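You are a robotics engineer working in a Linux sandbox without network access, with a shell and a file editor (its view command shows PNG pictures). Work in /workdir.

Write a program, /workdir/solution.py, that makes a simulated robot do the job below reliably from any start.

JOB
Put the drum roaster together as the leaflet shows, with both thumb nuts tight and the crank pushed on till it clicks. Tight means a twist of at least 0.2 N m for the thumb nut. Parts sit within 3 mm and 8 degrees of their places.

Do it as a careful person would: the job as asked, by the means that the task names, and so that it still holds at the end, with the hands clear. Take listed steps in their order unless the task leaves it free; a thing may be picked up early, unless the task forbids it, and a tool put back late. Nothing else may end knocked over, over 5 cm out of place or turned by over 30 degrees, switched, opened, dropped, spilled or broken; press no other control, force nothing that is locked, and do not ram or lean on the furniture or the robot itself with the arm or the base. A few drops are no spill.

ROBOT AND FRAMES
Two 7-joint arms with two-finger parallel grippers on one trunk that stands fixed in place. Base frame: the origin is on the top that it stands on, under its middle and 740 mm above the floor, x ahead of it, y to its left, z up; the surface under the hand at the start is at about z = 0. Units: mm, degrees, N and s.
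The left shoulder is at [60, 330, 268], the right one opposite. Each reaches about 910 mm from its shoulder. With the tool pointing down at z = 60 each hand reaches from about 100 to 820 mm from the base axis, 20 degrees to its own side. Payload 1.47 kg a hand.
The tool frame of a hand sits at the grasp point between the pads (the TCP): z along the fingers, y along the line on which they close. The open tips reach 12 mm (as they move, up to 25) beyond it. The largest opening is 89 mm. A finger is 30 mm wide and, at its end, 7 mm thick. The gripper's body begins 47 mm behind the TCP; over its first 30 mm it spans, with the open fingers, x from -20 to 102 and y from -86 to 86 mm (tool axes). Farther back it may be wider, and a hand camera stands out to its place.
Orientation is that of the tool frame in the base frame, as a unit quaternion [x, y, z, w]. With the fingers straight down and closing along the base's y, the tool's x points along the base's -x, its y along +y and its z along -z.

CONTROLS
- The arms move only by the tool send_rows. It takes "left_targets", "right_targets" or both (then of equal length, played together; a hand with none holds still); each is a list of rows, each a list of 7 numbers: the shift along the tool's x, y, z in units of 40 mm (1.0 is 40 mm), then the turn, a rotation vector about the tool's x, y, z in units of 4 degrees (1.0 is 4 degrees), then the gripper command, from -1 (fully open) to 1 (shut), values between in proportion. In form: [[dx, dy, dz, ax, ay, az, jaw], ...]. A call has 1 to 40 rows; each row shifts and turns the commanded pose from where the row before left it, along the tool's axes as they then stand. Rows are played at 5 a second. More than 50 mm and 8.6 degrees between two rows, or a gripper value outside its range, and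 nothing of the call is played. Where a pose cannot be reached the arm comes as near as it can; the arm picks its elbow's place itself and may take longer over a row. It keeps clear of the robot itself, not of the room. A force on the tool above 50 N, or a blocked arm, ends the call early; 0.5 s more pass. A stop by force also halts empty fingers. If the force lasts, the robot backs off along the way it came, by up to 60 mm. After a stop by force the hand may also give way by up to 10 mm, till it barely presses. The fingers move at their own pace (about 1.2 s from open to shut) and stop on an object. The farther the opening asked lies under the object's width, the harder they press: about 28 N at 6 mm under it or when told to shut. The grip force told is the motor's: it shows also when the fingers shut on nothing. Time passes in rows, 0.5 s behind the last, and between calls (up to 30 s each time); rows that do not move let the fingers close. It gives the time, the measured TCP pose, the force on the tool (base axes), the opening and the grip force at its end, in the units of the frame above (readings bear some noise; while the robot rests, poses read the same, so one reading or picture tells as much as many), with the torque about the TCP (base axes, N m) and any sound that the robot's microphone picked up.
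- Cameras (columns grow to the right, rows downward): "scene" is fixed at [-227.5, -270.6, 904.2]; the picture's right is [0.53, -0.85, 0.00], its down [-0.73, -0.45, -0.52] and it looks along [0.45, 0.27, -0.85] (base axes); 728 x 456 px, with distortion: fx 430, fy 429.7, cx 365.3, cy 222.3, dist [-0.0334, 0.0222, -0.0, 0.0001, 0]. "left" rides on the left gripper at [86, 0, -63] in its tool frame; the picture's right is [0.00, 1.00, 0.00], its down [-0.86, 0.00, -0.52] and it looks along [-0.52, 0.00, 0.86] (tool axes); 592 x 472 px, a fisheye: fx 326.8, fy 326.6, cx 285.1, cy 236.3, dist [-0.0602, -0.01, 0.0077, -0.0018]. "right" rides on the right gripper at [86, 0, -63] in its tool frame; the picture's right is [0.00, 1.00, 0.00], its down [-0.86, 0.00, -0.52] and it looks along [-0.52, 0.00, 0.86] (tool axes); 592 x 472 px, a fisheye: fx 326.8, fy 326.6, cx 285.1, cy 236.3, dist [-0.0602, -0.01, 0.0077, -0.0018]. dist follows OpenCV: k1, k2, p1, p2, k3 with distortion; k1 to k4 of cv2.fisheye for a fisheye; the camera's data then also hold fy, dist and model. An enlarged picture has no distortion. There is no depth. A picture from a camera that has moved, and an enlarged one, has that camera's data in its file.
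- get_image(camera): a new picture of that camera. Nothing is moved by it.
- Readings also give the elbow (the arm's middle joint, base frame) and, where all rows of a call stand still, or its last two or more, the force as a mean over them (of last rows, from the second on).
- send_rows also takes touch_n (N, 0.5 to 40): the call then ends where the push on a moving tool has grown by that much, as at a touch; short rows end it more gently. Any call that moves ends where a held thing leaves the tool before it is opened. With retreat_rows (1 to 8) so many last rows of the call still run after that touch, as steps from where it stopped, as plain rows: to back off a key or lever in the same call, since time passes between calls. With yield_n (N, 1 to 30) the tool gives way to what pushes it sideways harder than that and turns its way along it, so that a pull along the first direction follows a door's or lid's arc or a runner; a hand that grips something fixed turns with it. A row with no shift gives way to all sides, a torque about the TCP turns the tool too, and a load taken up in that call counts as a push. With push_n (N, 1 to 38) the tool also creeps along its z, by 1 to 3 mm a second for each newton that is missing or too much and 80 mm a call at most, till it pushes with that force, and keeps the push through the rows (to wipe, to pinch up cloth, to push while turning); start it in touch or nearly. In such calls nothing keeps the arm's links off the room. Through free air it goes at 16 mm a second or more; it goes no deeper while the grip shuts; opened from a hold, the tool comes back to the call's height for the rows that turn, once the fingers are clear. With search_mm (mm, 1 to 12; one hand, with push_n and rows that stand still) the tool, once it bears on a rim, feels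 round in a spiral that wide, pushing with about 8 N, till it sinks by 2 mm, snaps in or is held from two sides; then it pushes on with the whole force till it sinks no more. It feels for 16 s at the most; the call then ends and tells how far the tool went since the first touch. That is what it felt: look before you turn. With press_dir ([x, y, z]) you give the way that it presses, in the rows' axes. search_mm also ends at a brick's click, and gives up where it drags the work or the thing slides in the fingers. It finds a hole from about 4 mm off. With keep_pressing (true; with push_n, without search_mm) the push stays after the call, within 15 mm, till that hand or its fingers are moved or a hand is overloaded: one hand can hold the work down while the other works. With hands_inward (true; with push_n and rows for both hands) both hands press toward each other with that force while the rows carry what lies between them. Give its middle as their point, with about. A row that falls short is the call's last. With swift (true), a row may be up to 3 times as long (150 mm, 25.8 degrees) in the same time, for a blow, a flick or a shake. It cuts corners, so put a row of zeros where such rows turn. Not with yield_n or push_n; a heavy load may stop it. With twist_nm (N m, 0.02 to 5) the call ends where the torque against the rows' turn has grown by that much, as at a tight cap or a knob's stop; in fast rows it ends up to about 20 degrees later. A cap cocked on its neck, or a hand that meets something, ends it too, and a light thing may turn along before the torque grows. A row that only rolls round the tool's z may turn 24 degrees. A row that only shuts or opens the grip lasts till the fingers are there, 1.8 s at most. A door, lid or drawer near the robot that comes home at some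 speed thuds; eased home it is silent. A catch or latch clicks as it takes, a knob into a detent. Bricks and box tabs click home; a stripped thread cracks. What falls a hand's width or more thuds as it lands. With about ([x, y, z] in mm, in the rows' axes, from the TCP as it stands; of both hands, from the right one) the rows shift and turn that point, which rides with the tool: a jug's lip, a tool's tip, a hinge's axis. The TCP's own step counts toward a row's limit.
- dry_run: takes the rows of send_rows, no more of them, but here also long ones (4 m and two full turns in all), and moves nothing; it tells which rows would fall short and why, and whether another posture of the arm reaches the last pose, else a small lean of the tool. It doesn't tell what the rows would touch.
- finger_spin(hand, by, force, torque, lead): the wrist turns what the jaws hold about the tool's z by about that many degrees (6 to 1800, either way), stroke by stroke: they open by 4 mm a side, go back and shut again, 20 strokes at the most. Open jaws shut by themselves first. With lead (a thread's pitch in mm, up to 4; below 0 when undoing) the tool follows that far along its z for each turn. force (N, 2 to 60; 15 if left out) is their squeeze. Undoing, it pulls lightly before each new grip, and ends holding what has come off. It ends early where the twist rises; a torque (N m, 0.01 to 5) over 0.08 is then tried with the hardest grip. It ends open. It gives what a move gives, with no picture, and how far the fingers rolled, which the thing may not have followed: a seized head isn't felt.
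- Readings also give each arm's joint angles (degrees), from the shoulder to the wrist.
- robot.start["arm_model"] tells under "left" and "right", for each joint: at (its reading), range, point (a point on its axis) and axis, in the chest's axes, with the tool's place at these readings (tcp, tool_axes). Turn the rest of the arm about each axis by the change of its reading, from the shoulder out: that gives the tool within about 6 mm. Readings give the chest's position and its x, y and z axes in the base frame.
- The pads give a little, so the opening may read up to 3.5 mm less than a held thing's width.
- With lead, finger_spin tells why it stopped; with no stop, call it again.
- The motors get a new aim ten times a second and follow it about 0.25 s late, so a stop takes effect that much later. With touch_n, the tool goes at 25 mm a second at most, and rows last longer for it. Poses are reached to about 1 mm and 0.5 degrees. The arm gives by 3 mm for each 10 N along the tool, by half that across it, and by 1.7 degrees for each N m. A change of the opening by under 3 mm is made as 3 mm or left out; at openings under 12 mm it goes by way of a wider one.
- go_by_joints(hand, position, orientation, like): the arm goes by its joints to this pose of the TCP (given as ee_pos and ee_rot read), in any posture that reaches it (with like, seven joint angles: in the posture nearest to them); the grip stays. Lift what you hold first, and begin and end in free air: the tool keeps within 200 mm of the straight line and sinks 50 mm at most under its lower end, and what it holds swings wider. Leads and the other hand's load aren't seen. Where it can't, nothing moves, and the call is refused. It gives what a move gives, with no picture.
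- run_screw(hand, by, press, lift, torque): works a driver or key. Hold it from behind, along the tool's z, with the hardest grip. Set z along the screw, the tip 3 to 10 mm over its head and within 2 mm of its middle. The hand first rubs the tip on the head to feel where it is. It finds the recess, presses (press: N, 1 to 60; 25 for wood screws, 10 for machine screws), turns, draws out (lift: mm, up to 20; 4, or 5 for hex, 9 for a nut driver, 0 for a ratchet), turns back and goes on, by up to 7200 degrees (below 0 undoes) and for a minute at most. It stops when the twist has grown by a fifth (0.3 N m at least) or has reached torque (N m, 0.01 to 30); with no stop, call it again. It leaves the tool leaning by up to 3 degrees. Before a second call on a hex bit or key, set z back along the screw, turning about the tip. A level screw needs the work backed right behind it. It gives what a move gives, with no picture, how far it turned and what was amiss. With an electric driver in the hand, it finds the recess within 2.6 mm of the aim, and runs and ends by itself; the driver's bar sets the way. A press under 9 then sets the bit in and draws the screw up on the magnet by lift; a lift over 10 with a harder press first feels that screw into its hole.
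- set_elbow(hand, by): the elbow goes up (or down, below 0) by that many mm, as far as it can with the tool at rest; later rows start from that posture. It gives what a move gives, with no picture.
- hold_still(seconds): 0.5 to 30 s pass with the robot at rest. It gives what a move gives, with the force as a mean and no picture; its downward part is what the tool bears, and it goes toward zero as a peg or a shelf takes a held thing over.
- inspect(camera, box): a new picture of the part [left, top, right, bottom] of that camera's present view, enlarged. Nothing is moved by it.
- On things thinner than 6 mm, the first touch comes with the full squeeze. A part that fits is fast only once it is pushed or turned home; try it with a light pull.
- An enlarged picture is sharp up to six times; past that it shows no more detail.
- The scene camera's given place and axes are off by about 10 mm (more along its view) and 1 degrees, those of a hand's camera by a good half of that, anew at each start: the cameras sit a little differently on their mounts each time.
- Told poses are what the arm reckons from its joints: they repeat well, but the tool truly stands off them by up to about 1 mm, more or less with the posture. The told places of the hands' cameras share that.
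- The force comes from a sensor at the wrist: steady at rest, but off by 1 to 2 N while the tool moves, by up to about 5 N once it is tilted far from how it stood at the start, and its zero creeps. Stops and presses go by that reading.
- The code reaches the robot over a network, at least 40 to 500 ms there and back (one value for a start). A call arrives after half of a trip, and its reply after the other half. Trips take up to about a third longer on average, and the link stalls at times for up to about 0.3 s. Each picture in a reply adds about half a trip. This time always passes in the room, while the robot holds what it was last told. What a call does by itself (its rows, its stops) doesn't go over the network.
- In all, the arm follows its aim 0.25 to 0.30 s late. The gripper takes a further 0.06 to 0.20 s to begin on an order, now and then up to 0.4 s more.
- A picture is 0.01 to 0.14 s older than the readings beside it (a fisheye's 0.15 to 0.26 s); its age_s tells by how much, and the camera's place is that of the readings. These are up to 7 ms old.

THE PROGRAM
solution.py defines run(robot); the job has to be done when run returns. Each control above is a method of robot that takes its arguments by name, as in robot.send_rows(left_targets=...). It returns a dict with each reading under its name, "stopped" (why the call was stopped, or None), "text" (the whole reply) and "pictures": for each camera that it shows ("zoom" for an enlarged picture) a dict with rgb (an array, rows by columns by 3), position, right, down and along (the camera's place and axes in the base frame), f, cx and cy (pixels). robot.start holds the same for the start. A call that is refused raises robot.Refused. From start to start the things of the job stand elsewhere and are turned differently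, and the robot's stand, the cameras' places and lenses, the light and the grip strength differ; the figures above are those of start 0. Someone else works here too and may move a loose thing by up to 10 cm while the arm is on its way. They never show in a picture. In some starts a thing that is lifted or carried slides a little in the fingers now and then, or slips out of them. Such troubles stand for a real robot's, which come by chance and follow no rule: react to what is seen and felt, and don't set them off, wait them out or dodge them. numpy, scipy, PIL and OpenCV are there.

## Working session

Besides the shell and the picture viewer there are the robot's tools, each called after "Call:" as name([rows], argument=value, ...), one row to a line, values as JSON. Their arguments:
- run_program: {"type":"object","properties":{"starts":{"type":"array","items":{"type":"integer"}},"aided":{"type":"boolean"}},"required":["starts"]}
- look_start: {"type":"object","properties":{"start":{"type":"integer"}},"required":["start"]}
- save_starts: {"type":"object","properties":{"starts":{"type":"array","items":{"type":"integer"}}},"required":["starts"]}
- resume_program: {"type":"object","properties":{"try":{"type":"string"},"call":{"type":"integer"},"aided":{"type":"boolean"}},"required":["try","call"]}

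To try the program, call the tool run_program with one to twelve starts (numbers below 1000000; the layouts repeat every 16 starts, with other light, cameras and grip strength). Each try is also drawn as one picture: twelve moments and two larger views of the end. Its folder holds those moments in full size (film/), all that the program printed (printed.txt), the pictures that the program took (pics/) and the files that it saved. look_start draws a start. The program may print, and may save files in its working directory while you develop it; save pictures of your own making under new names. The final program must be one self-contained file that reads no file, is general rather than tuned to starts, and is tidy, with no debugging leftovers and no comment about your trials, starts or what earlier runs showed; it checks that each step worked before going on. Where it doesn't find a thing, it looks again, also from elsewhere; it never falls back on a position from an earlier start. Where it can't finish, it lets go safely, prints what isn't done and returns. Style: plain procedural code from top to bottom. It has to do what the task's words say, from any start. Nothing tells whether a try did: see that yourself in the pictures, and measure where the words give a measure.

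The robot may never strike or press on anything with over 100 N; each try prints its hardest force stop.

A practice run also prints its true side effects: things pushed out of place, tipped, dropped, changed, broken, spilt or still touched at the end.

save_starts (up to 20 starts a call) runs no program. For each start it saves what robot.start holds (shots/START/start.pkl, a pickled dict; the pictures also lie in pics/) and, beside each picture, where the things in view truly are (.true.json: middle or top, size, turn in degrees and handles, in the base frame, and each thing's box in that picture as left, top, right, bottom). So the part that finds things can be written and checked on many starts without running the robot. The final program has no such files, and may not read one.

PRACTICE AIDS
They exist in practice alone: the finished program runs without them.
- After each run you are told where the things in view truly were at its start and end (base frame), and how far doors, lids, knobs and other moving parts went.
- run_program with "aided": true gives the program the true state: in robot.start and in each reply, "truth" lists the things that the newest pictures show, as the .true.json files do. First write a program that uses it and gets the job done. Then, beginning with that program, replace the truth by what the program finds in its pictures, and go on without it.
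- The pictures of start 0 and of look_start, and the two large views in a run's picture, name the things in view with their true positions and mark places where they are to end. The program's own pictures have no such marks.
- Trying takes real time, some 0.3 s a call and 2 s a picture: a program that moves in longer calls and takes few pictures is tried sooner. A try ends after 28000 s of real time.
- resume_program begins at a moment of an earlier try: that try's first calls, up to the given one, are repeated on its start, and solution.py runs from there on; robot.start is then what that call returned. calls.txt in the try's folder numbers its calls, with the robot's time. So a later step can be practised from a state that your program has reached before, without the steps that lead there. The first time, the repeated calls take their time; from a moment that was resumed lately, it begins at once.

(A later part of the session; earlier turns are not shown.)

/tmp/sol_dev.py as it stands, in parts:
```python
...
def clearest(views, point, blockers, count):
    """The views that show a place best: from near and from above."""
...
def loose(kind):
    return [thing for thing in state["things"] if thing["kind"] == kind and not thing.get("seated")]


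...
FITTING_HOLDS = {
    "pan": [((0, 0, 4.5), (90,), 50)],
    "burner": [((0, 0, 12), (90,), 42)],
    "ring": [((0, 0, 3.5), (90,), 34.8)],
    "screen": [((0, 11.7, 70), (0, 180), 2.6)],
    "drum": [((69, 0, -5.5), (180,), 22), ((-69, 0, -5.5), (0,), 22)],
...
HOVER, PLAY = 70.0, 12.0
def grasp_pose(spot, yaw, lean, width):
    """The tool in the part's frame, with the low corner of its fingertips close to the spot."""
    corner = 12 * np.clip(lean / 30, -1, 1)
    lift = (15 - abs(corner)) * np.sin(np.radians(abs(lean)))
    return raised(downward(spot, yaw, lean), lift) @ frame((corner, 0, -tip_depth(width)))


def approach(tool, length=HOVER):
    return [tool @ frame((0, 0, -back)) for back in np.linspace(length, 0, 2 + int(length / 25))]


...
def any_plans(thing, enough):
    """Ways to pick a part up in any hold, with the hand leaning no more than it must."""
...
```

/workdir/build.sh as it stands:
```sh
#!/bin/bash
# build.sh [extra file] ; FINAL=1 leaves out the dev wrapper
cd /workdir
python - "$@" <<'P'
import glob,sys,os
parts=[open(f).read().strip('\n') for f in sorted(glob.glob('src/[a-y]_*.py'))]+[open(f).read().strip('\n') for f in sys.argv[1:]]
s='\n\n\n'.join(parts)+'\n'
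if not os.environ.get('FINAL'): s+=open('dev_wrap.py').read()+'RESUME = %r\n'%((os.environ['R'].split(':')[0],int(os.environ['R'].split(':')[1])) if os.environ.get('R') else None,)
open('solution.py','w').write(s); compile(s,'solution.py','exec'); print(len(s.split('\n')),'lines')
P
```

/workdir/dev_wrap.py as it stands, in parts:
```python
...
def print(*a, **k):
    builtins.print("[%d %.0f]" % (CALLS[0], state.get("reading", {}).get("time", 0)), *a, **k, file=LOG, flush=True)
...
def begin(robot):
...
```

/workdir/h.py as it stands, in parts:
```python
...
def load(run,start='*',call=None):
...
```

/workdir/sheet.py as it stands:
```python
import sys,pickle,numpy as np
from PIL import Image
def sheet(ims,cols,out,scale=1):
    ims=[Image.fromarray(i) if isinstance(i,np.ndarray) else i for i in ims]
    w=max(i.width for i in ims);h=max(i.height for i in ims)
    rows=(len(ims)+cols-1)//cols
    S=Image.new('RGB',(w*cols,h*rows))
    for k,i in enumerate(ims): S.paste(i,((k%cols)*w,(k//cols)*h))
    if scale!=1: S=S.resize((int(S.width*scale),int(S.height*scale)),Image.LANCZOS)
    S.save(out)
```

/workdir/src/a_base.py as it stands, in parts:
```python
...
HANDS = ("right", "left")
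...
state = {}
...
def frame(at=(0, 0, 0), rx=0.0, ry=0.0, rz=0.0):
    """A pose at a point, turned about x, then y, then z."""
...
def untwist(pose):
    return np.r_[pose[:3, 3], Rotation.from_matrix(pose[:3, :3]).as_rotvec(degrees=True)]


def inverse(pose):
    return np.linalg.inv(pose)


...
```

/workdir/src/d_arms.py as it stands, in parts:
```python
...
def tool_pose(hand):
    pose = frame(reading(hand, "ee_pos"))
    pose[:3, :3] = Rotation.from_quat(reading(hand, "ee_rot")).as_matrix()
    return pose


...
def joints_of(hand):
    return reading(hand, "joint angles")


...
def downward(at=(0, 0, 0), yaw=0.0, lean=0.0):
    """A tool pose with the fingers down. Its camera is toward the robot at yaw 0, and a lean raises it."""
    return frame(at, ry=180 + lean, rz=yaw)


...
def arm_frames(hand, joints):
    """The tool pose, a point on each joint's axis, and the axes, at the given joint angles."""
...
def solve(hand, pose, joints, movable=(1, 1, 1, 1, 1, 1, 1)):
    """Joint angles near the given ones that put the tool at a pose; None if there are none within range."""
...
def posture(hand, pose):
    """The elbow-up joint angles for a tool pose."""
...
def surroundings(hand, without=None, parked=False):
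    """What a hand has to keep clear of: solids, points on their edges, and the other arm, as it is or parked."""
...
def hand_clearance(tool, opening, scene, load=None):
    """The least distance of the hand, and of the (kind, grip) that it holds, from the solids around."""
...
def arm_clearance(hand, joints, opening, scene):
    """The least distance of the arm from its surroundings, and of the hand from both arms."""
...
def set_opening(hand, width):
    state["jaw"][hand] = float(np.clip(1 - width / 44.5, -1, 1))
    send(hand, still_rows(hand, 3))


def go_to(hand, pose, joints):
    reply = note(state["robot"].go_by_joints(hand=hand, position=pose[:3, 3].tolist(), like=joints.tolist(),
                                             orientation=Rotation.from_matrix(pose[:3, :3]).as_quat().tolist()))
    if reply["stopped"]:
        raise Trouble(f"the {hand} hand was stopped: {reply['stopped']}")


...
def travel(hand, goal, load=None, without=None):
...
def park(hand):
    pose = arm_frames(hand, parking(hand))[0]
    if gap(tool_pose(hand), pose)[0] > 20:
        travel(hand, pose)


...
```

```bash
cd /workdir && cat t8.py; cat lay.py | head -30; grep -h '  !' runs/*/log.txt | cut -c1-330 | head
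```

```text
exec(open('h.py').read())
STANDS={0:(349.5,-3.2,-96.1),1:(350,-168.7,-94.9),2:(357,-101,-86),3:(322,-67,-94.4),4:(314.4,-121,-97),5:(326,-14,-90),6:(365,-72,-86.8),7:(351.7,-175.7,-96.9),8:(327,8,-93.6),9:(327,-78,-95.3),10:(340,-35,-91.3),11:(372,-89,-83.8),12:(370.3,-48.7,-90.6),13:(345,20,-94.7),14:(318.8,134.1,-86.2),15:(323,37,-85.1)}
SE=[('pan',frame()),('burner',frame((0,0,2))),('ring',frame((0,0,34))),('screen',frame((0,43.3,0))),('drum',frame((0,0,119))),('cap',frame((-85,0,118.5),rz=180)),('cap',frame((85,0,118.5))),('nut',frame((-85,18,132.5))),('nut',frame((85,18,132.5))),('crank',frame((101.5,0,119)))]
def world(s):
    st=pickle.load(open(f'shots/{s}/start.pkl','rb')); note(st)
    x,y,a=STANDS[s]; S=frame((x,y,6),rz=a)
    state.update(arms={h:arm_model(st,h) for h in HANDS},failed=[],clutter=np.zeros((0,3)),stand={'kind':'stand','pose':S},walls=[np.array([p])@inverse(S) for p in ((-1,0,0,625),(0,-1,0,380))])
    T=[state['stand']]
    for t in truth(s):
        k=t['name'].split()[-1]; c=t['centre']
        if 'mill' in t['name'] or k not in TEMPLATES: continue
        P=frame((c[0],c[1],0),rz=t['yaw'])
        if k=='leaflet': P=P@frame((0,-96.5,0))
        if k=='drum': P=P@frame((0,-8.7,52),rz=90); T.append({'kind':'drum rest','pose':raised(P,-52)})
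        if k=='crank': P=P@frame(rz=-90)@frame((-29.5,-27,11))
        T.append({'kind':k,'pose':P})
    state['things']=T
def open_places(thing):
    places=level_grid(kit_area(),3,24).reshape(-1,3); places=places[places[:,0]>60]
    size = np.linalg.norm(np.ptp(SHAPES[thing["kind"]]["edges"][:, :2], axis=0)) / 2
    solids = [solid for o in state["things"] if o is not thing for solid in solids_of(o)]+TRUNK['solids']+state['walls']
    places = places[np.minimum(distances(solids, places), distances(solids, places + (0, 0, 50))) > size + 25]
    return sorted(places, key=lambda place: np.linalg.norm(place - thing["pose"][:3, 3]))
if __name__=='__main__':
  for s in map(int,sys.argv[1:]):
    world(s); out=[]
    for k,se in SE:
        seat=state['stand']['pose']@se; t0=time.time()
        th=[t for t in state['things'] if t['kind']==k and not t.get('seated')]
        try:
            p=choose_plan(th,seat); t=p['thing']; lean=round(angle_between(inverse(p['grip'])[:3,2],-AXES[2]))
            out.append(f"{k} {p['hand'][0]} {p['merit']:.0f}"+(f" [MOVE lean {lean} w{p['width']} {t['pose'][:2,3].round()}->{p['place'][:2,3].round()} {time.time()-t0:.0f}s]" if 'place' in p else ''))
        except Trouble as e: out.append(f'{k} FAIL'); t=th[0]
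        t.update(pose=seat,seated=True)
    print(s,', '.join(out),flush=True)
import json,glob,numpy as np,cv2
def truth(s):
    out=[]
    for f in glob.glob(f'shots/{s}/pics/*.true.json'):
        for t in json.load(open(f))['things']:
            if not any(o['name']==t['name'] and np.allclose(o['centre'],t['centre'],atol=2) for o in out): out.append(t)
    return out
if __name__=='__main__':
    from sheet import sheet
    ims=[]
    for s in range(16):
        im=np.full((400,640,3),255,np.uint8); P=lambda x,y:(int(320-y*.5),int(350-x*.5))
        for y in (-330,330): cv2.circle(im,P(60,y),32,(150,150,150),-1); cv2.circle(im,P(60,y),100,(200,200,200),1)
        cv2.circle(im,P(0,0),22,(0,0,0),-1)
        T=truth(s)
        for t in T:
            sz=t['size']; w,h=sz[:2]; yaw=t['yaw']
            if t['name']=='roasting drum': w,h=217,90; yaw=yaw
            if t['name']=='roaster crank': w,h=76,59
            c=np.cos(np.radians(yaw));sn=np.sin(np.radians(yaw))
            pts=np.array([P(t['centre'][0]+c*a-sn*b,t['centre'][1]+sn*a+c*b) for a,b in ((w/2,h/2),(w/2,-h/2),(-w/2,-h/2),(-w/2,h/2))])
            cv2.polylines(im,[pts],True,(200,0,0)); cv2.putText(im,t['name'].split()[-1][:6],P(*t['centre'][:2]),0,.35,(0,0,200))
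        cv2.putText(im,str(s),(5,20),0,.7,(0,0,0)); ims.append(im)
        print(s,len(T),sorted(set(t['name'] for t in T)) if s==0 else '', [ (t['name'],t['centre'],t['yaw']) for t in T if 'stand' in t['name']])
    sheet(ims[:8],2,'v/a.png'); sheet(ims[8:],2,'v/b.png')
[204 357]   ! go_by_joints refused it found no way there; nothing moved
[4 366]   ! go_by_joints refused it found no way there; nothing moved
```

```bash
cd /workdir && python - <<'E'
exec(open('h.py').read())
V=load(18,20)
ring=loose('ring')[0]
vs=clearest(state['views'],ring['pose'][:3,3],[],3)
ims=[v['rgb'] for v in vs]
ims.append(cv2.imread(sorted(glob.glob('runs/018_start20/film/*'))[-1])[...,::-1].copy())
print(sorted(glob.glob('runs/018_start20/film/*')))
sheet(ims,2,'v/a.png',0.9)
E
```

```text
['runs/018_start20/film/00_0s.png', 'runs/018_start20/film/01_17s.png', 'runs/018_start20/film/02_33s.png', 'runs/018_start20/film/03_45s.png', 'runs/018_start20/film/04_66s.png', 'runs/018_start20/film/05_87s.png', 'runs/018_start20/film/06_105s.png', 'runs/018_start20/film/07_124s.png', 'runs/018_start20/film/08_147s.png', 'runs/018_start20/film/09_167s.png', 'runs/018_start20/film/10_197s.png', 'runs/018_start20/film/11_221s.png']
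```

View /workdir/v/a.png

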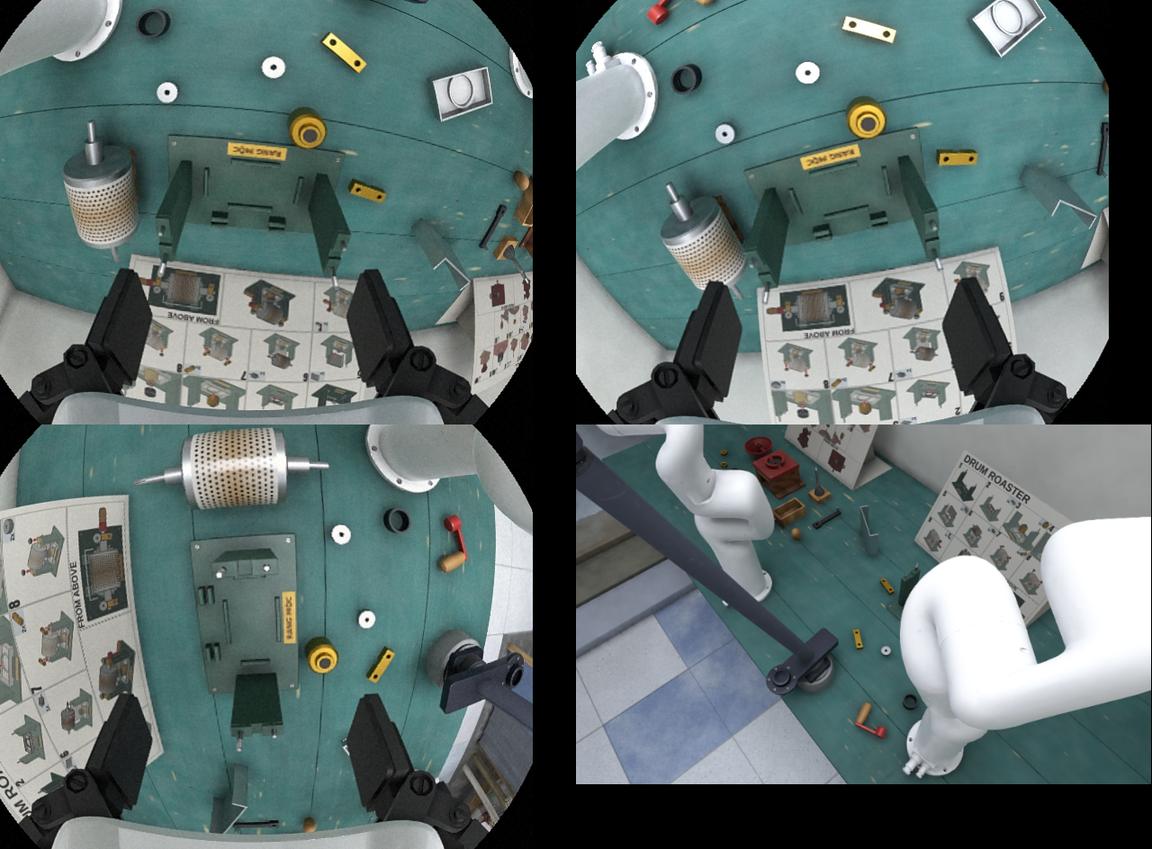

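```bash
cd /workdir && python - <<'E'
exec(open('h.py').read())
V=load(18,20)
ring=loose('ring')[0]
spot,yaws,width=FITTING_HOLDS['ring'][0]
print(state['arms']['right']['range'])
for hand in HANDS:
  scene=surroundings(hand,ring,parked=True)
  for lean in (-25,-15,0,15,25,35,45,55):
    out=[]
    for spin in range(0,360,20):
        tool=ring['pose']@frame(rz=spin)@grasp_pose(spot,90,lean,width)
        hc=min(hand_clearance(p,width+PLAY,scene) for p in approach(tool))
        q=posture(hand,approach(tool)[0]); 
        q2=None if q is None else solve(hand,tool,q)
        if q2 is not None: out.append((round(min(arm_clearance(hand,j,47,scene) for j in (q,q2))),round(hc),spin,q2.round().astype(int).tolist()))
    print(hand,lean,sorted(out,reverse=True)[:2])
t=time.time(); P=any_plans(ring,9); print([(p['hand'],round(p['merit'])) for p in P][:8],time.time()-t)
E
```

```text
[[-175.  175.]
 [-116.  118.]
 [-175.  175.]
 [  -3.  181.]
 [-175.  175.]
 [ -95.  178.]
 [-175.  175.]]
right -25 []
right -15 []
right 0 []
right 15 []
right 25 []
right 35 []
right 45 []
right 55 []
left -25 [(-14, 10, 140, [80, 28, 4, 120, 49, 22, 89]), (-21, 2, 200, [88, 27, -6, 126, -44, 4, -123])]
left -15 [(-25, 20, 160, [84, 27, 2, 121, 17, 19, 140]), (-28, 12, 140, [82, 28, 2, 117, 23, 26, 114])]
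left 0 [(-86, 24, 160, [86, 33, 0, 107, 0, 40, 156]), (-86, 17, 140, [86, 33, 0, 107, 0, 40, 136])]
left 15 [(-39, 1, 40, [89, 28, -2, 119, -21, 23, 56]), (-40, 3, 20, [87, 27, -1, 122, -12, 17, 27])]
left 25 [(-33, 1, 280, [76, 34, 2, 106, 34, 47, -117]), (-36, 2, 20, [88, 27, -6, 126, -44, 4, 57])]
left 35 [(-29, 2, 280, [72, 37, 2, 103, 43, 53, -127]), (-29, 2, 20, [83, 28, -1, 120, -109, 6, 119])]
left 45 [(-15, -3, 280, [68, 40, 3, 100, 50, 61, -134]), (-18, 12, 0, [82, 34, 0, 140, -8, -38, 1])]
left 55 [(1, 16, 340, [78, 26, 2, 129, 134, 35, -159]), (-1, 18, 320, [69, 30, 4, 124, 101, 43, -148])]
[] 1.1276369094848633
```

```bash
cd /workdir && python - <<'E'
exec(open('h.py').read())
V=load(18,20)
ring=loose('ring')[0]
spot,yaws,width=FITTING_HOLDS['ring'][0]
m=state['arms']['right']
T,P,A=arm_frames('right',np.array([0,0,0,90,0,90,0.])); print(T,P,A)
rng=np.random.default_rng(0)
hand='right'
scene=surroundings(hand,ring,parked=True)
for lean in (-25,0,15,25,35,45,55,62):
    out=[]
    for spin in range(0,360,20):
        tool=ring['pose']@frame(rz=spin)@grasp_pose(spot,90,lean,width)
        hc=min(hand_clearance(p,width+PLAY,scene) for p in approach(tool))
        if hc<0: continue
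        best=None
        for k in range(12):
            seed=rng.uniform(*m['range'].T); seed[3]=150
            q=solve(hand,tool,seed)
            if q is not None:
                c=(round(arm_clearance(hand,q,47,scene)),round(hc),spin,q.round().astype(int).tolist())
                best=c if best is None or c>best else best
        if best: out.append(best)
    print(hand,lean,sorted(out,reverse=True)[:3])
E
```

```text
[[   1.     -0.      0.    530.94]
 [  -0.     -1.     -0.   -329.8 ]
 [   0.      0.     -1.    391.65]
 [   0.      0.      0.      1.  ]] [[  59.9  -329.9   267.9 ]
 [  59.9  -329.9   267.9 ]
 [  59.92 -329.88  560.9 ]
 [ 112.41 -329.84  560.91]
 [ 454.96 -329.87  638.45]
 [ 454.96 -329.87  638.45]
 [ 530.92 -329.83  541.45]] [[ 0.  0.  1.]
 [ 0.  1.  0.]
 [-0. -0.  1.]
 [-0.  1. -0.]
 [ 1. -0. -0.]
 [ 0.  1. -0.]
 [ 0. -0. -1.]]
right -25 [(20, 2, 200, [-22, -44, 98, 158, -140, -46, 104]), (16, 2, 120, [165, -34, -105, 156, 151, -42, -120]), (4, 14, 160, [23, -42, 63, 176, 41, 64, -30])]
right 0 [(-10, 24, 160, [-141, 14, -159, 171, -167, -22, 158]), (-14, 7, 300, [-145, 14, -156, 172, -165, -22, 14]), (-15, 7, 20, [-76, 14, 154, 172, 164, -22, -16])]
right 15 [(-6, 4, 300, [155, -49, -82, 168, 127, -48, 97]), (-17, 0, 60, [-58, 2, 166, 168, 157, -28, -20]), (-22, 1, 240, [-139, 6, 162, 171, -156, -26, 30])]
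right 25 [(-12, 8, 0, [13, 45, 79, 158, 130, -57, 54]), (-12, 2, 300, [1, -55, 70, 176, 58, 79, 160]), (-13, 2, 60, [6, -41, 90, 164, -145, -36, -92])]
right 35 [(17, 2, 280, [149, 102, -89, 167, 73, 131, 143]), (7, 9, 0, [-28, 86, 89, 163, -64, 110, -132]), (4, 2, 40, [-16, 54, 100, 171, -60, 89, -160])]
right 45 [(17, 20, 340, [152, -70, -98, 155, -52, 96, -129]), (12, 14, 320, [-42, 79, 81, 155, -54, 99, -119]), (8, 6, 300, [-38, -44, 95, 159, 47, 84, 153])]
right 55 [(11, 3, 60, [41, -55, 107, 164, 35, 69, 123]), (5, 7, 300, [-28, 29, 64, 155, -13, 69, -152]), (2, 18, 320, [5, 72, 61, 132, 141, -76, 59])]
right 62 [(14, 10, 340, [4, 42, 58, 144, -27, 85, -151]), (-10, 9, 320, [112, 33, -50, 145, 25, 82, 161]), (-20, 6, 300, [89, 72, -52, 131, -135, -86, -46])]
```

```bash
cd /workdir && grep -l '  !' runs/*/log.txt; grep -B8 -A3 '  !' runs/008_start11/log.txt | cut -c1-200; grep -v '  \. ' runs/009_start11/log.txt | head -30 | cut -c1-300; grep -n 'dry_run' runs/0*/solution.py | cut -c1-150 | head
```

```text
runs/008_start11/log.txt
runs/009_start11/log.txt
[199 346]    . send r 10 {'touch_n': 5} [372.9, -85.4, 71.9] F [-0.2, 0.2, -0.1] T [0.0, -0.05, 0.02] w 34.8   stopped in row 8 (right hand): the force on the tool changed by as much as was asked; the
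[199 349]   seated [-0.17 -0.05  2.94]
[200 349]    . send r 3  [372.9, -85.5, 71.9] F [-0.2, 0.1, -0.1] T [-0.01, -0.04, 0.03] w 38.9     
[201 350]    . send r 10  [373.2, -85.0, 186.7] F [-0.1, 0.3, -0.3] T [-0.04, -0.03, 0.01] w 39.2     
[202 353]   inspect ring [-0.34 -0.09  5.31  0.27 -0.01 -0.  ] 0.83
[202 353] screen right 2.6 13 False
[203 353]    . send r 3  [373.1, -85.1, 186.5] F [-0.2, 0.2, -0.3] T [-0.03, -0.04, 0.02] w 15.1     
[204 356]    . go_b r 0  [372.9, -85.1, 270.4] F [-0.1, 0.2, -0.1] T [-0.01, -0.04, 0.02] w 14.9 [  37  -15    1  126    0   70 -149] [  37  -15    1  126    0   70 -149]   
[204 357]   ! go_by_joints refused it found no way there; nothing moved
[204 357] Traceback (most recent call last):
  File "solution.py", line 874, in travel
    reply = note(state["robot"].go_by_joints(
[4 366]   ! go_by_joints refused it found no way there; nothing moved
[4 366] [ 78.29  11.41   0.   113.64  -0.1   54.84 134.69] it found no way there; nothing moved
[5 366] right hand would fall short: row 4 (row 4: the arm would meet the other arm; short by 6.0 mm and 4.0 degrees; no clear posture reaches the last pose from here; it does with the tool turned by [8.0, -12.0, 0.0] degrees about the base axes)
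[6 366] {'stopped': None, 'text': 'right hand would fall short: row 4 (row 4: the arm would meet the other arm; short by 6.0 mm and 4.0 degrees; no clear posture reaches the last pose from here; it does with the tool turned by [8.0, -12.0, 0.0] degrees about the base axes)', 'right hand would fall s
[7 366] {'stopped': None, 'text': 'every row is in reach', 'every row is in reach': ''}
[8 366] {'stopped': None, 'text': 'every row is in reach', 'every row is in reach': ''}
[9 369] [ 73.7  11.    4.1 113.7  -1.   55.4 130.6] time: 368.7
left_ee_pos: [328.9, 598.9, 397.9]
left_ee_rot: [0.924, 0.383, -0.002, 0.0]
left_wrist_force: [0.0, -0.2, -0.4]
left_torque: [0.03, 0.0, -0.02]
left_grip_width: 47.2
left_grip_force: 0.1
left_joint angles: [-43.2, -17.2, -1.4, 106.5, -0.5, 90.9, 0.6]
left_elbow: [32.1, 306.1, 563.0]
right_ee_pos: [169.4, 167.1, 167.7]
right_ee_rot: [0.898, -0.441, 0.001, 0.0]
right_wrist_force: [-0.1, 0.0, -0.1]
right_torque: [0.01, -0.05, 0.02]
right_grip_width: 15.1
right_grip_force: 0.1
right_joint angles: [73.7, 11.0, 4.1, 113.7, -1.0, 55.4, 130.6]
right_elbow: [87.2, -226.0, 545.9]
right hand out of reach, approached as far as the arm can: row 4 (row 4: the arm would meet the other arm; short by 6.0 mm and 4.0 degrees)
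right joints allow a turn about the tool's z of: [10.0, 0.0]
chest position: [-0.0, -0.1, 268.0]
chest axes: [[1.0, 0.0, 0.0], [0.0, 1.0, 0.0], [0.0, 0.0, 1.0]]
runs/003_start0/solution.py:85:    r=robot.dry_run(right_targets=rows_to(p,R,np.array([120,-330,30.]),R,0)); print({k:v for k,v in r.items()})
runs/003_start0/solution.py:86:    r=robot.dry_run(right_targets=rows_to(p,R,np.array([320,-330,30.]),R,0)); print({k:v for k,v in r.items()})
runs/006_start0/solution.py:960:            if name not in ("get_image", "inspect", "dry_run"):
runs/007_start1/solution.py:953:            if name not in ("get_image", "inspect", "dry_run"):
runs/007_start10/solution.py:953:            if name not in ("get_image", "inspect", "dry_run"):
runs/007_start14/solution.py:953:            if name not in ("get_image", "inspect", "dry_run"):
runs/007_start4/solution.py:953:            if name not in ("get_image", "inspect", "dry_run"):
runs/007_start7/solution.py:953:            if name not in ("get_image", "inspect", "dry_run"):
runs/008_start11/solution.py:1310:            if name not in ("get_image", "inspect", "dry_run"):
runs/008_start8/solution.py:1310:            if name not in ("get_image", "inspect", "dry_run"):
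```

```bash
cd /workdir && cat > x2.py <<'E'
def run(robot):
    begin(robot)
    ring=loose('ring')[0]
    spot,yaws,width=FITTING_HOLDS['ring'][0]
    hand='left'
    park('right'); set_opening(hand,47)
    travel(hand,downward((260,40,300),90))
    data=[]
    for parkq in (None,(-15,15,0,125,0,40,0),(10,-30,0,100,0,110,0),(-60,-35,0,150,0,65,0)):
        if parkq is not None:
            q=np.array(parkq,float); go_to('right',arm_frames('right',q)[0],q)
        scene=surroundings(hand,ring)
        for lean in (-25,-15,0,15,25,35,45,55):
            for spin in range(0,360,20):
                tool=ring['pose']@frame(rz=spin)@grasp_pose(spot,90,lean,width)
                if min(hand_clearance(p,width+PLAY,scene) for p in approach(tool))<0: continue
                hover=tool@frame((0,0,-70))
                q=posture(hand,hover); q2=None if q is None else solve(hand,tool,q)
                if q2 is None: continue
                c=[round(arm_clearance(hand,j,47,scene))+45 for j in (q,q2)]
                if min(c)<-5: continue
                poses=[tool_pose(hand)]+[arm_frames(hand,j)[0] for j in np.linspace(joints_of(hand),q,21)[1:]]+[tool@frame((0,0,-b)) for b in (52,35,17,0)]
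                rows=[np.r_[untwist(inverse(a)@b)/(40,40,40,4,4,4),state['jaw'][hand]].tolist() for a,b in zip(poses,poses[1:])]
                try: t=robot.dry_run(left_targets=rows)['text']
                except robot.Refused as e: t=str(e)
                print(parkq and parkq[:2],lean,spin,c,t[:400])
E
R=018_start20:120 ./build.sh x2.py
```

```text
1630 lines
```

Call:
resume_program(try="018_start20", call=120)

```text
start 20: the program ran to its end; ended at 275 s after 158 calls; force stops 0; side effects: none; picture: runs/019_start20/film.png
truly, at the start (base frame, mm): chaff pan middle [157.0, 159.0, 9.0], turned -65.0 degrees; spirit burner middle [232.0, -60.0, 21.0], turned -119.0 degrees; flame ring middle [101.0, -227.0, 9.0], turned -16.0 degrees; wind screen middle [419.0, 192.0, 48.0], turned 56.0 degrees; roasting drum middle [305.0, -311.0, 52.0], turned -97.0 degrees; bearing cap middle [141.0, -20.0, 7.0], turned -36.0 degrees; bearing cap middle [322.0, 35.0, 7.0], turned 162.0 degrees; thumb nut middle [186.0, -214.0, 7.0], turned -136.0 degrees; thumb nut middle [163.0, -98.0, 7.0], turned -21.0 degrees; roaster crank middle [11.0, -191.0, 11.0], turned 106.0 degrees; drum rest middle [297.0, -310.0, 6.0], turned -97.0 degrees; leaflet middle [573.0, -134.0, 133.0], turned -100.0 degrees
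truly, at the end (base frame, mm): chaff pan middle [314.0, -121.0, 15.0], turned 83.0 degrees; spirit burner middle [315.0, -121.0, 30.0], turned 64.0 degrees; flame ring middle [101.0, -227.0, 9.0], turned -16.0 degrees; wind screen middle [419.0, 192.0, 48.0], turned 56.0 degrees; roasting drum middle [305.0, -311.0, 52.0], turned -97.0 degrees; bearing cap middle [141.0, -20.0, 7.0], turned -36.0 degrees; bearing cap middle [322.0, 35.0, 7.0], turned 162.0 degrees; thumb nut middle [186.0, -214.0, 7.0], turned -136.0 degrees; thumb nut middle [163.0, -98.0, 7.0], turned -21.0 degrees; roaster crank middle [11.0, -191.0, 11.0], turned 106.0 degrees; drum rest middle [297.0, -310.0, 6.0], turned -97.0 degrees; leaflet middle [573.0, -134.0, 133.0], turned -100.0 degrees; wooden crank grip middle [279.0, 372.0, 19.0], turned -97.0 degrees
```

```bash
cd /workdir && grep -v '  \. ' runs/019_start20/log.txt | sed -E 's/^\[[0-9 ]+\] //; s/left hand would fall short: //; s/the arm would meet/MEET/g; s/every row is in reach/OK/; s/ degrees//g' | cut -c1-150 | head -120
```

```text
None -25 80 [9, 2] row 19, 20 (row 19: MEET the other arm; short by 20.0 mm and 4.0; no clear posture reaches the last pose from here)
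None -25 100 [27, 19] row 20 (row 20: MEET the other arm; short by 19.0 mm and 6.0; no clear posture reaches the last pose from here; it does with the
None -25 120 [37, 24] OK
None -25 140 [46, 31] OK
None -25 160 [53, 18] OK
None -25 200 [27, 24] OK
None -25 220 [19, 9] row 24 (row 24: MEET the robot's body; short by 6.0 mm and 0.0; no clear posture reaches the last pose from here; it does with th
None -15 120 [11, 18] row 18, 19, 20 (row 18: MEET the other arm; short by 8.0 mm and 3.0; no clear posture reaches the last pose from here; it does w
None -15 140 [16, 25] row 18, 19, 20 (row 18: MEET the other arm; short by 11.0 mm and 5.0; no clear posture reaches the last pose from here; it does 
None -15 160 [22, 20] row 18, 19, 20 (row 18: MEET the other arm; short by 17.0 mm and 8.0; another posture of the arm reaches the last pose)
None -15 200 [17, 13] row 18, 19, 20 (row 18: MEET the other arm; short by 8.0 mm and 3.0; another posture of the arm reaches the last pose)
None -15 220 [13, 6] row 17, 18, 19, 20 (row 17: MEET the other arm; short by 16.0 mm and 5.0; no clear posture reaches the last pose from here; it do
None 15 20 [7, 5] row 16, 17, 18, 19, 20 (row 16: MEET the other arm; short by 13.0 mm and 1.0; no clear posture reaches the last pose from here; it d
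None 15 40 [15, 6] row 17, 18, 19, 20 (row 17: MEET the other arm; short by 9.0 mm and 1.0; no clear posture reaches the last pose from here; it does 
None 15 280 [-5, 7] row 12, 13, 14, 15, 16, 17, 18, 19, 20 (row 12: MEET the other arm; short by 5.0 mm and 1.0; no clear posture reaches the last pos
None 15 300 [2, 2] row 13, 14, 15, 16, 17, 18, 19, 20, 21, 22, 23, 24 (row 13: MEET the other arm; short by 18.0 mm and 3.0; no clear posture reaches 
None 25 0 [8, -4] row 14, 15, 16, 17, 18, 19, 20, 21, 22, 23, 24 (row 14: MEET the other arm; short by 14.0 mm and 1.0; no clear posture reaches the l
None 25 20 [8, 10] row 17, 18, 19, 20 (row 17: MEET the other arm; short by 22.0 mm and 2.0; no clear posture reaches the last pose from here; it does
None 25 40 [12, 9] row 17, 18, 19, 20 (row 17: MEET the other arm; short by 12.0 mm and 1.0; no clear posture reaches the last pose from here; it does
None 25 260 [13, -5] row 13, 14, 15, 16, 17, 18, 19, 20 (row 13: MEET the other arm; short by 12.0 mm and 3.0; no clear posture reaches the last pose 
None 25 280 [10, 17] row 13, 14, 15, 16, 17, 18, 19, 20, 21, 22, 23, 24 (row 13: MEET the other arm; short by 7.0 mm and 1.0; no clear posture reaches
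None 25 300 [3, 3] row 13, 14, 15, 16, 17, 18, 19, 20, 21, 22, 23, 24 (row 13: MEET the other arm; short by 5.0 mm and 1.0; no clear posture reaches t
None 35 0 [31, 15] row 17, 18, 19, 20 (row 17: MEET the other arm; short by 16.0 mm and 2.0; another posture of the arm reaches the last pose)
None 35 20 [16, 20] row 17, 18, 19, 20 (row 17: MEET the other arm; short by 17.0 mm and 2.0; another posture of the arm reaches the last pose)
None 35 40 [9, 7] row 17, 18, 19, 20 (row 17: MEET the other arm; short by 15.0 mm and 2.0; another posture of the arm reaches the last pose)
None 35 260 [12, 1] row 14, 15, 16, 17, 18, 19, 20, 21, 22, 23, 24 (row 14: MEET the other arm; short by 15.0 mm and 4.0; no clear posture reaches the
None 35 280 [15, 25] row 15, 16, 17, 18, 19, 20, 21, 22, 23, 24 (row 15: MEET the other arm; short by 14.0 mm and 3.0; another posture of the arm reac
None 35 300 [21, 8] row 15, 16, 17, 18, 19, 20, 21, 22, 23, 24 (row 15: MEET the other arm; short by 7.0 mm and 1.0; another posture of the arm reache
None 35 320 [26, -2] row 14, 15, 16, 17, 18, 19, 20, 21, 22, 23, 24 (row 14: MEET the other arm; short by 6.0 mm and 1.0; another posture of the arm r
None 35 340 [31, 3] row 12, 13, 14, 15, 16, 17, 18, 21, 22, 23, 24 (row 12: MEET the other arm; short by 16.0 mm and 2.0; another posture of the arm r
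None 45 0 [54, 27] OK
None 45 260 [28, 9] row 16, 17, 18, 19, 20, 21, 22, 23, 24 (row 16: MEET the other arm; short by 15.0 mm and 4.0; no clear posture reaches the last po
None 45 300 [48, 22] OK
None 45 320 [53, 20] OK
None 45 340 [58, 26] row 14 (row 14: MEET the other arm; short by 7.0 mm and 1.0; another posture of the arm reaches the last pose)
None 55 300 [61, 40] OK
None 55 320 [56, 44] OK
None 55 340 [84, 46] OK
(-15, 15) -25 80 [13, 2] row 22, 23, 24 (row 22: MEET the robot's body; short by 16.0 mm and 0.0; no clear posture reaches the last pose from here)
(-15, 15) -25 100 [32, 19] row 24 (row 24: MEET the robot's body; short by 13.0 mm and 0.0; no clear posture reaches the last pose from here; it does 
(-15, 15) -25 120 [41, 24] OK
(-15, 15) -25 140 [48, 31] OK
(-15, 15) -25 160 [50, 18] OK
(-15, 15) -25 200 [27, 24] OK
(-15, 15) -25 220 [19, 9] row 17, 18, 19, 20 (row 17: MEET the other arm; short by 11.0 mm and 3.0; no clear posture reaches the last pose from here; 
(-15, 15) -15 100 [5, 11] row 18, 19, 20 (row 18: MEET the other arm; short by 7.0 mm and 2.0; no clear posture reaches the last pose from here)
(-15, 15) -15 120 [12, 21] row 18, 19, 20 (row 18: MEET the other arm; short by 10.0 mm and 4.0; no clear posture reaches the last pose from here; it 
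(-15, 15) -15 140 [17, 25] row 18, 19, 20 (row 18: MEET the other arm; short by 12.0 mm and 5.0; no clear posture reaches the last pose from here; it 
(-15, 15) -15 160 [19, 20] row 18, 19, 20 (row 18: MEET the other arm; short by 15.0 mm and 7.0; no clear posture reaches the last pose from here; it 
(-15, 15) -15 200 [10, 13] row 17, 18, 19, 20 (row 17: MEET the other arm; short by 5.0 mm and 2.0; no clear posture reaches the last pose from here; 
(-15, 15) -15 220 [-4, 6] row 16, 17, 18, 19, 20 (row 16: MEET the other arm; short by 8.0 mm and 3.0; no clear posture reaches the last pose from her
(-15, 15) 15 20 [7, 5] row 17, 18, 19, 20 (row 17: MEET the other arm; short by 8.0 mm and 0.0; no clear posture reaches the last pose from here; it d
(-15, 15) 15 40 [-1, 6] row 16, 17, 18, 19, 20 (row 16: MEET the other arm; short by 8.0 mm and 1.0; no clear posture reaches the last pose from here;
(-15, 15) 15 280 [2, 9] row 13, 14, 15, 16, 17, 18, 19, 20 (row 13: MEET the other arm; short by 15.0 mm and 3.0; no clear posture reaches the last po
(-15, 15) 15 300 [-4, 2] row 13, 14, 15, 16, 17, 18, 19, 20 (row 13: MEET the other arm; short by 15.0 mm and 2.0; no clear posture reaches the last p
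(-15, 15) 25 0 [6, -4] row 17, 18, 19, 20 (row 17: MEET the other arm; short by 16.0 mm and 1.0; no clear posture reaches the last pose from here; it 
(-15, 15) 25 20 [9, 10] row 19, 20 (row 19: MEET the other arm; short by 20.0 mm and 2.0; no clear posture reaches the last pose from here; it does wi
(-15, 15) 25 40 [15, 9] row 17, 18, 19, 20 (row 17: MEET the other arm; short by 18.0 mm and 2.0; no clear posture reaches the last pose from here; it
(-15, 15) 25 260 [8, -5] row 13, 14, 15, 16, 17, 18, 19, 20 (row 13: MEET the other arm; short by 5.0 mm and 1.0; no clear posture reaches the last po
(-15, 15) 25 280 [1, 17] row 14, 15, 16, 17, 18, 19, 20, 21, 22, 23, 24 (row 14: MEET the other arm; short by 13.0 mm and 3.0; no clear posture reache
(-15, 15) 25 300 [-3, 3] row 14, 15, 16, 17, 18, 19, 20, 21, 22, 23, 24 (row 14: MEET the other arm; short by 13.0 mm and 2.0; no clear posture reache
(-15, 15) 35 0 [24, 15] row 19, 20 (row 19: MEET the other arm; short by 14.0 mm and 2.0; another posture of the arm reaches the last pose)
(-15, 15) 35 20 [16, 20] row 18, 19, 20 (row 18: MEET the other arm; short by 4.0 mm and 1.0; another posture of the arm reaches the last pose)
(-15, 15) 35 40 [9, 7] row 18, 19, 20 (row 18: MEET the other arm; short by 12.0 mm and 1.0; another posture of the arm reaches the last pose)
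(-15, 15) 35 260 [11, 1] row 15, 16, 17, 18, 19, 21, 22, 23, 24 (row 15: MEET the other arm; short by 4.0 mm and 1.0; no clear posture reaches the las
(-15, 15) 35 280 [16, 25] row 17, 18, 19, 20, 21, 22, 23, 24 (row 17: MEET the other arm; short by 12.0 mm and 2.0; another posture of the arm reaches
(-15, 15) 35 300 [21, 8] row 17, 18, 19, 20, 21, 22, 23, 24 (row 17: MEET the other arm; short by 8.0 mm and 1.0; another posture of the arm reaches t
(-15, 15) 35 320 [27, -2] row 15, 16, 17, 18, 21, 22, 23, 24 (row 15: MEET the other arm; short by 15.0 mm and 2.0; another posture of the arm reaches
(-15, 15) 35 340 [28, 3] row 12, 13, 14, 15, 16, 17, 18, 19, 21, 22, 23, 24 (row 12: MEET the other arm; short by 16.0 mm and 2.0; another posture of 
(-15, 15) 45 0 [54, 27] OK
(-15, 15) 45 260 [36, 9] row 23, 24 (row 23: MEET the robot's body; short by 3.0 mm and 0.0; no clear posture reaches the last pose from here)
(-15, 15) 45 300 [49, 22] OK
(-15, 15) 45 320 [54, 20] OK
(-15, 15) 45 340 [57, 26] row 14, 15 (row 14: MEET the other arm; short by 7.0 mm and 1.0; another posture of the arm reaches the last pose)
(-15, 15) 55 300 [61, 40] OK
(-15, 15) 55 320 [56, 44] OK
(-15, 15) 55 340 [84, 46] OK
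(10, -30) -25 80 [23, 2] row 22, 23, 24 (row 22: MEET the robot's body; short by 16.0 mm and 0.0; no clear posture reaches the last pose from here)
(10, -30) -25 100 [40, 19] row 24 (row 24: MEET the robot's body; short by 13.0 mm and 0.0; no clear posture reaches the last pose from here; it does 
(10, -30) -25 120 [50, 24] OK
(10, -30) -25 140 [59, 31] OK
(10, -30) -25 160 [54, 18] OK
(10, -30) -25 200 [27, 24] OK
(10, -30) -25 220 [19, 9] row 19, 20 (row 19: MEET the other arm; short by 23.0 mm and 7.0; no clear posture reaches the last pose from here; it does 
(10, -30) -15 80 [6, -4] row 20, 21, 22, 23, 24 (row 20: MEET the robot's body; short by 17.0 mm and 4.0; no clear posture reaches the last pose from 
(10, -30) -15 100 [18, 11] row 23, 24 (row 23: MEET the robot's body; short by 10.0 mm and 0.0; no clear posture reaches the last pose from here)
(10, -30) -15 120 [23, 25] OK
(10, -30) -15 140 [27, 25] OK
(10, -30) -15 160 [24, 20] OK
(10, -30) -15 200 [7, 13] row 19, 20 (row 19: MEET the other arm; short by 11.0 mm and 4.0; no clear posture reaches the last pose from here; it does 
(10, -30) 15 20 [7, 5] row 19, 20 (row 19: MEET the other arm; short by 17.0 mm and 1.0; no clear posture reaches the last pose from here; it does wit
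(10, -30) 15 280 [5, 9] row 16, 17, 18, 19, 20, 21, 22, 23, 24 (row 16: MEET the other arm; short by 14.0 mm and 3.0; no clear posture reaches the las
(10, -30) 15 300 [-4, 2] row 16, 17, 18, 19, 20, 21, 22, 23, 24 (row 16: MEET the other arm; short by 14.0 mm and 2.0; no clear posture reaches the la
(10, -30) 25 0 [12, -4] row 23, 24 (row 23: MEET the robot's body; short by 18.0 mm and 0.0; no clear posture reaches the last pose from here; it does
(10, -30) 25 20 [18, 10] row 24 (row 24: MEET the robot's body; short by 11.0 mm and 0.0; no clear posture reaches the last pose from here; it does wi
(10, -30) 25 40 [19, 9] row 18, 19, 20 (row 18: MEET the other arm; short by 8.0 mm and 1.0; no clear posture reaches the last pose from here; it does
(10, -30) 25 260 [9, -5] row 18, 19, 20, 21, 22, 23, 24 (row 18: MEET the other arm; short by 21.0 mm and 5.0; no clear posture reaches the last pose 
(10, -30) 25 280 [4, 17] row 18, 19, 20, 21, 22, 23, 24 (row 18: MEET the other arm; short by 13.0 mm and 3.0; no clear posture reaches the last pose 
(10, -30) 25 300 [4, 3] row 18, 19, 20, 21, 22, 23, 24 (row 18: MEET the other arm; short by 17.0 mm and 2.0; no clear posture reaches the last pose f
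(10, -30) 35 0 [28, 15] OK
(10, -30) 35 20 [16, 20] OK
(10, -30) 35 40 [9, 7] OK
(10, -30) 35 260 [22, 1] row 23, 24 (row 23: MEET the robot's body; short by 16.0 mm and 0.0; no clear posture reaches the last pose from here)
(10, -30) 35 280 [28, 25] OK
(10, -30) 35 300 [33, 8] OK
(10, -30) 35 320 [37, -2] OK
(10, -30) 35 340 [33, 3] OK
(10, -30) 45 0 [54, 27] OK
(10, -30) 45 260 [47, 9] row 23, 24 (row 23: MEET the robot's body; short by 3.0 mm and 0.0; no clear posture reaches the last pose from here)
(10, -30) 45 300 [59, 22] OK
(10, -30) 45 320 [63, 20] OK
(10, -30) 45 340 [64, 26] OK
(10, -30) 55 300 [61, 40] OK
(10, -30) 55 320 [56, 44] OK
(10, -30) 55 340 [84, 46] OK
(-60, -35) -25 80 [4, 1] row 18, 19, 20, 23, 24 (row 18: MEET the other arm; short by 13.0 mm and 3.0; no clear posture reaches the last pose from her
(-60, -35) -25 100 [28, 19] row 24 (row 24: MEET the robot's body; short by 13.0 mm and 0.0; no clear posture reaches the last pose from here; it does
(-60, -35) -25 120 [41, 24] OK
(-60, -35) -25 140 [50, 31] OK
(-60, -35) -25 160 [54, 18] OK
```

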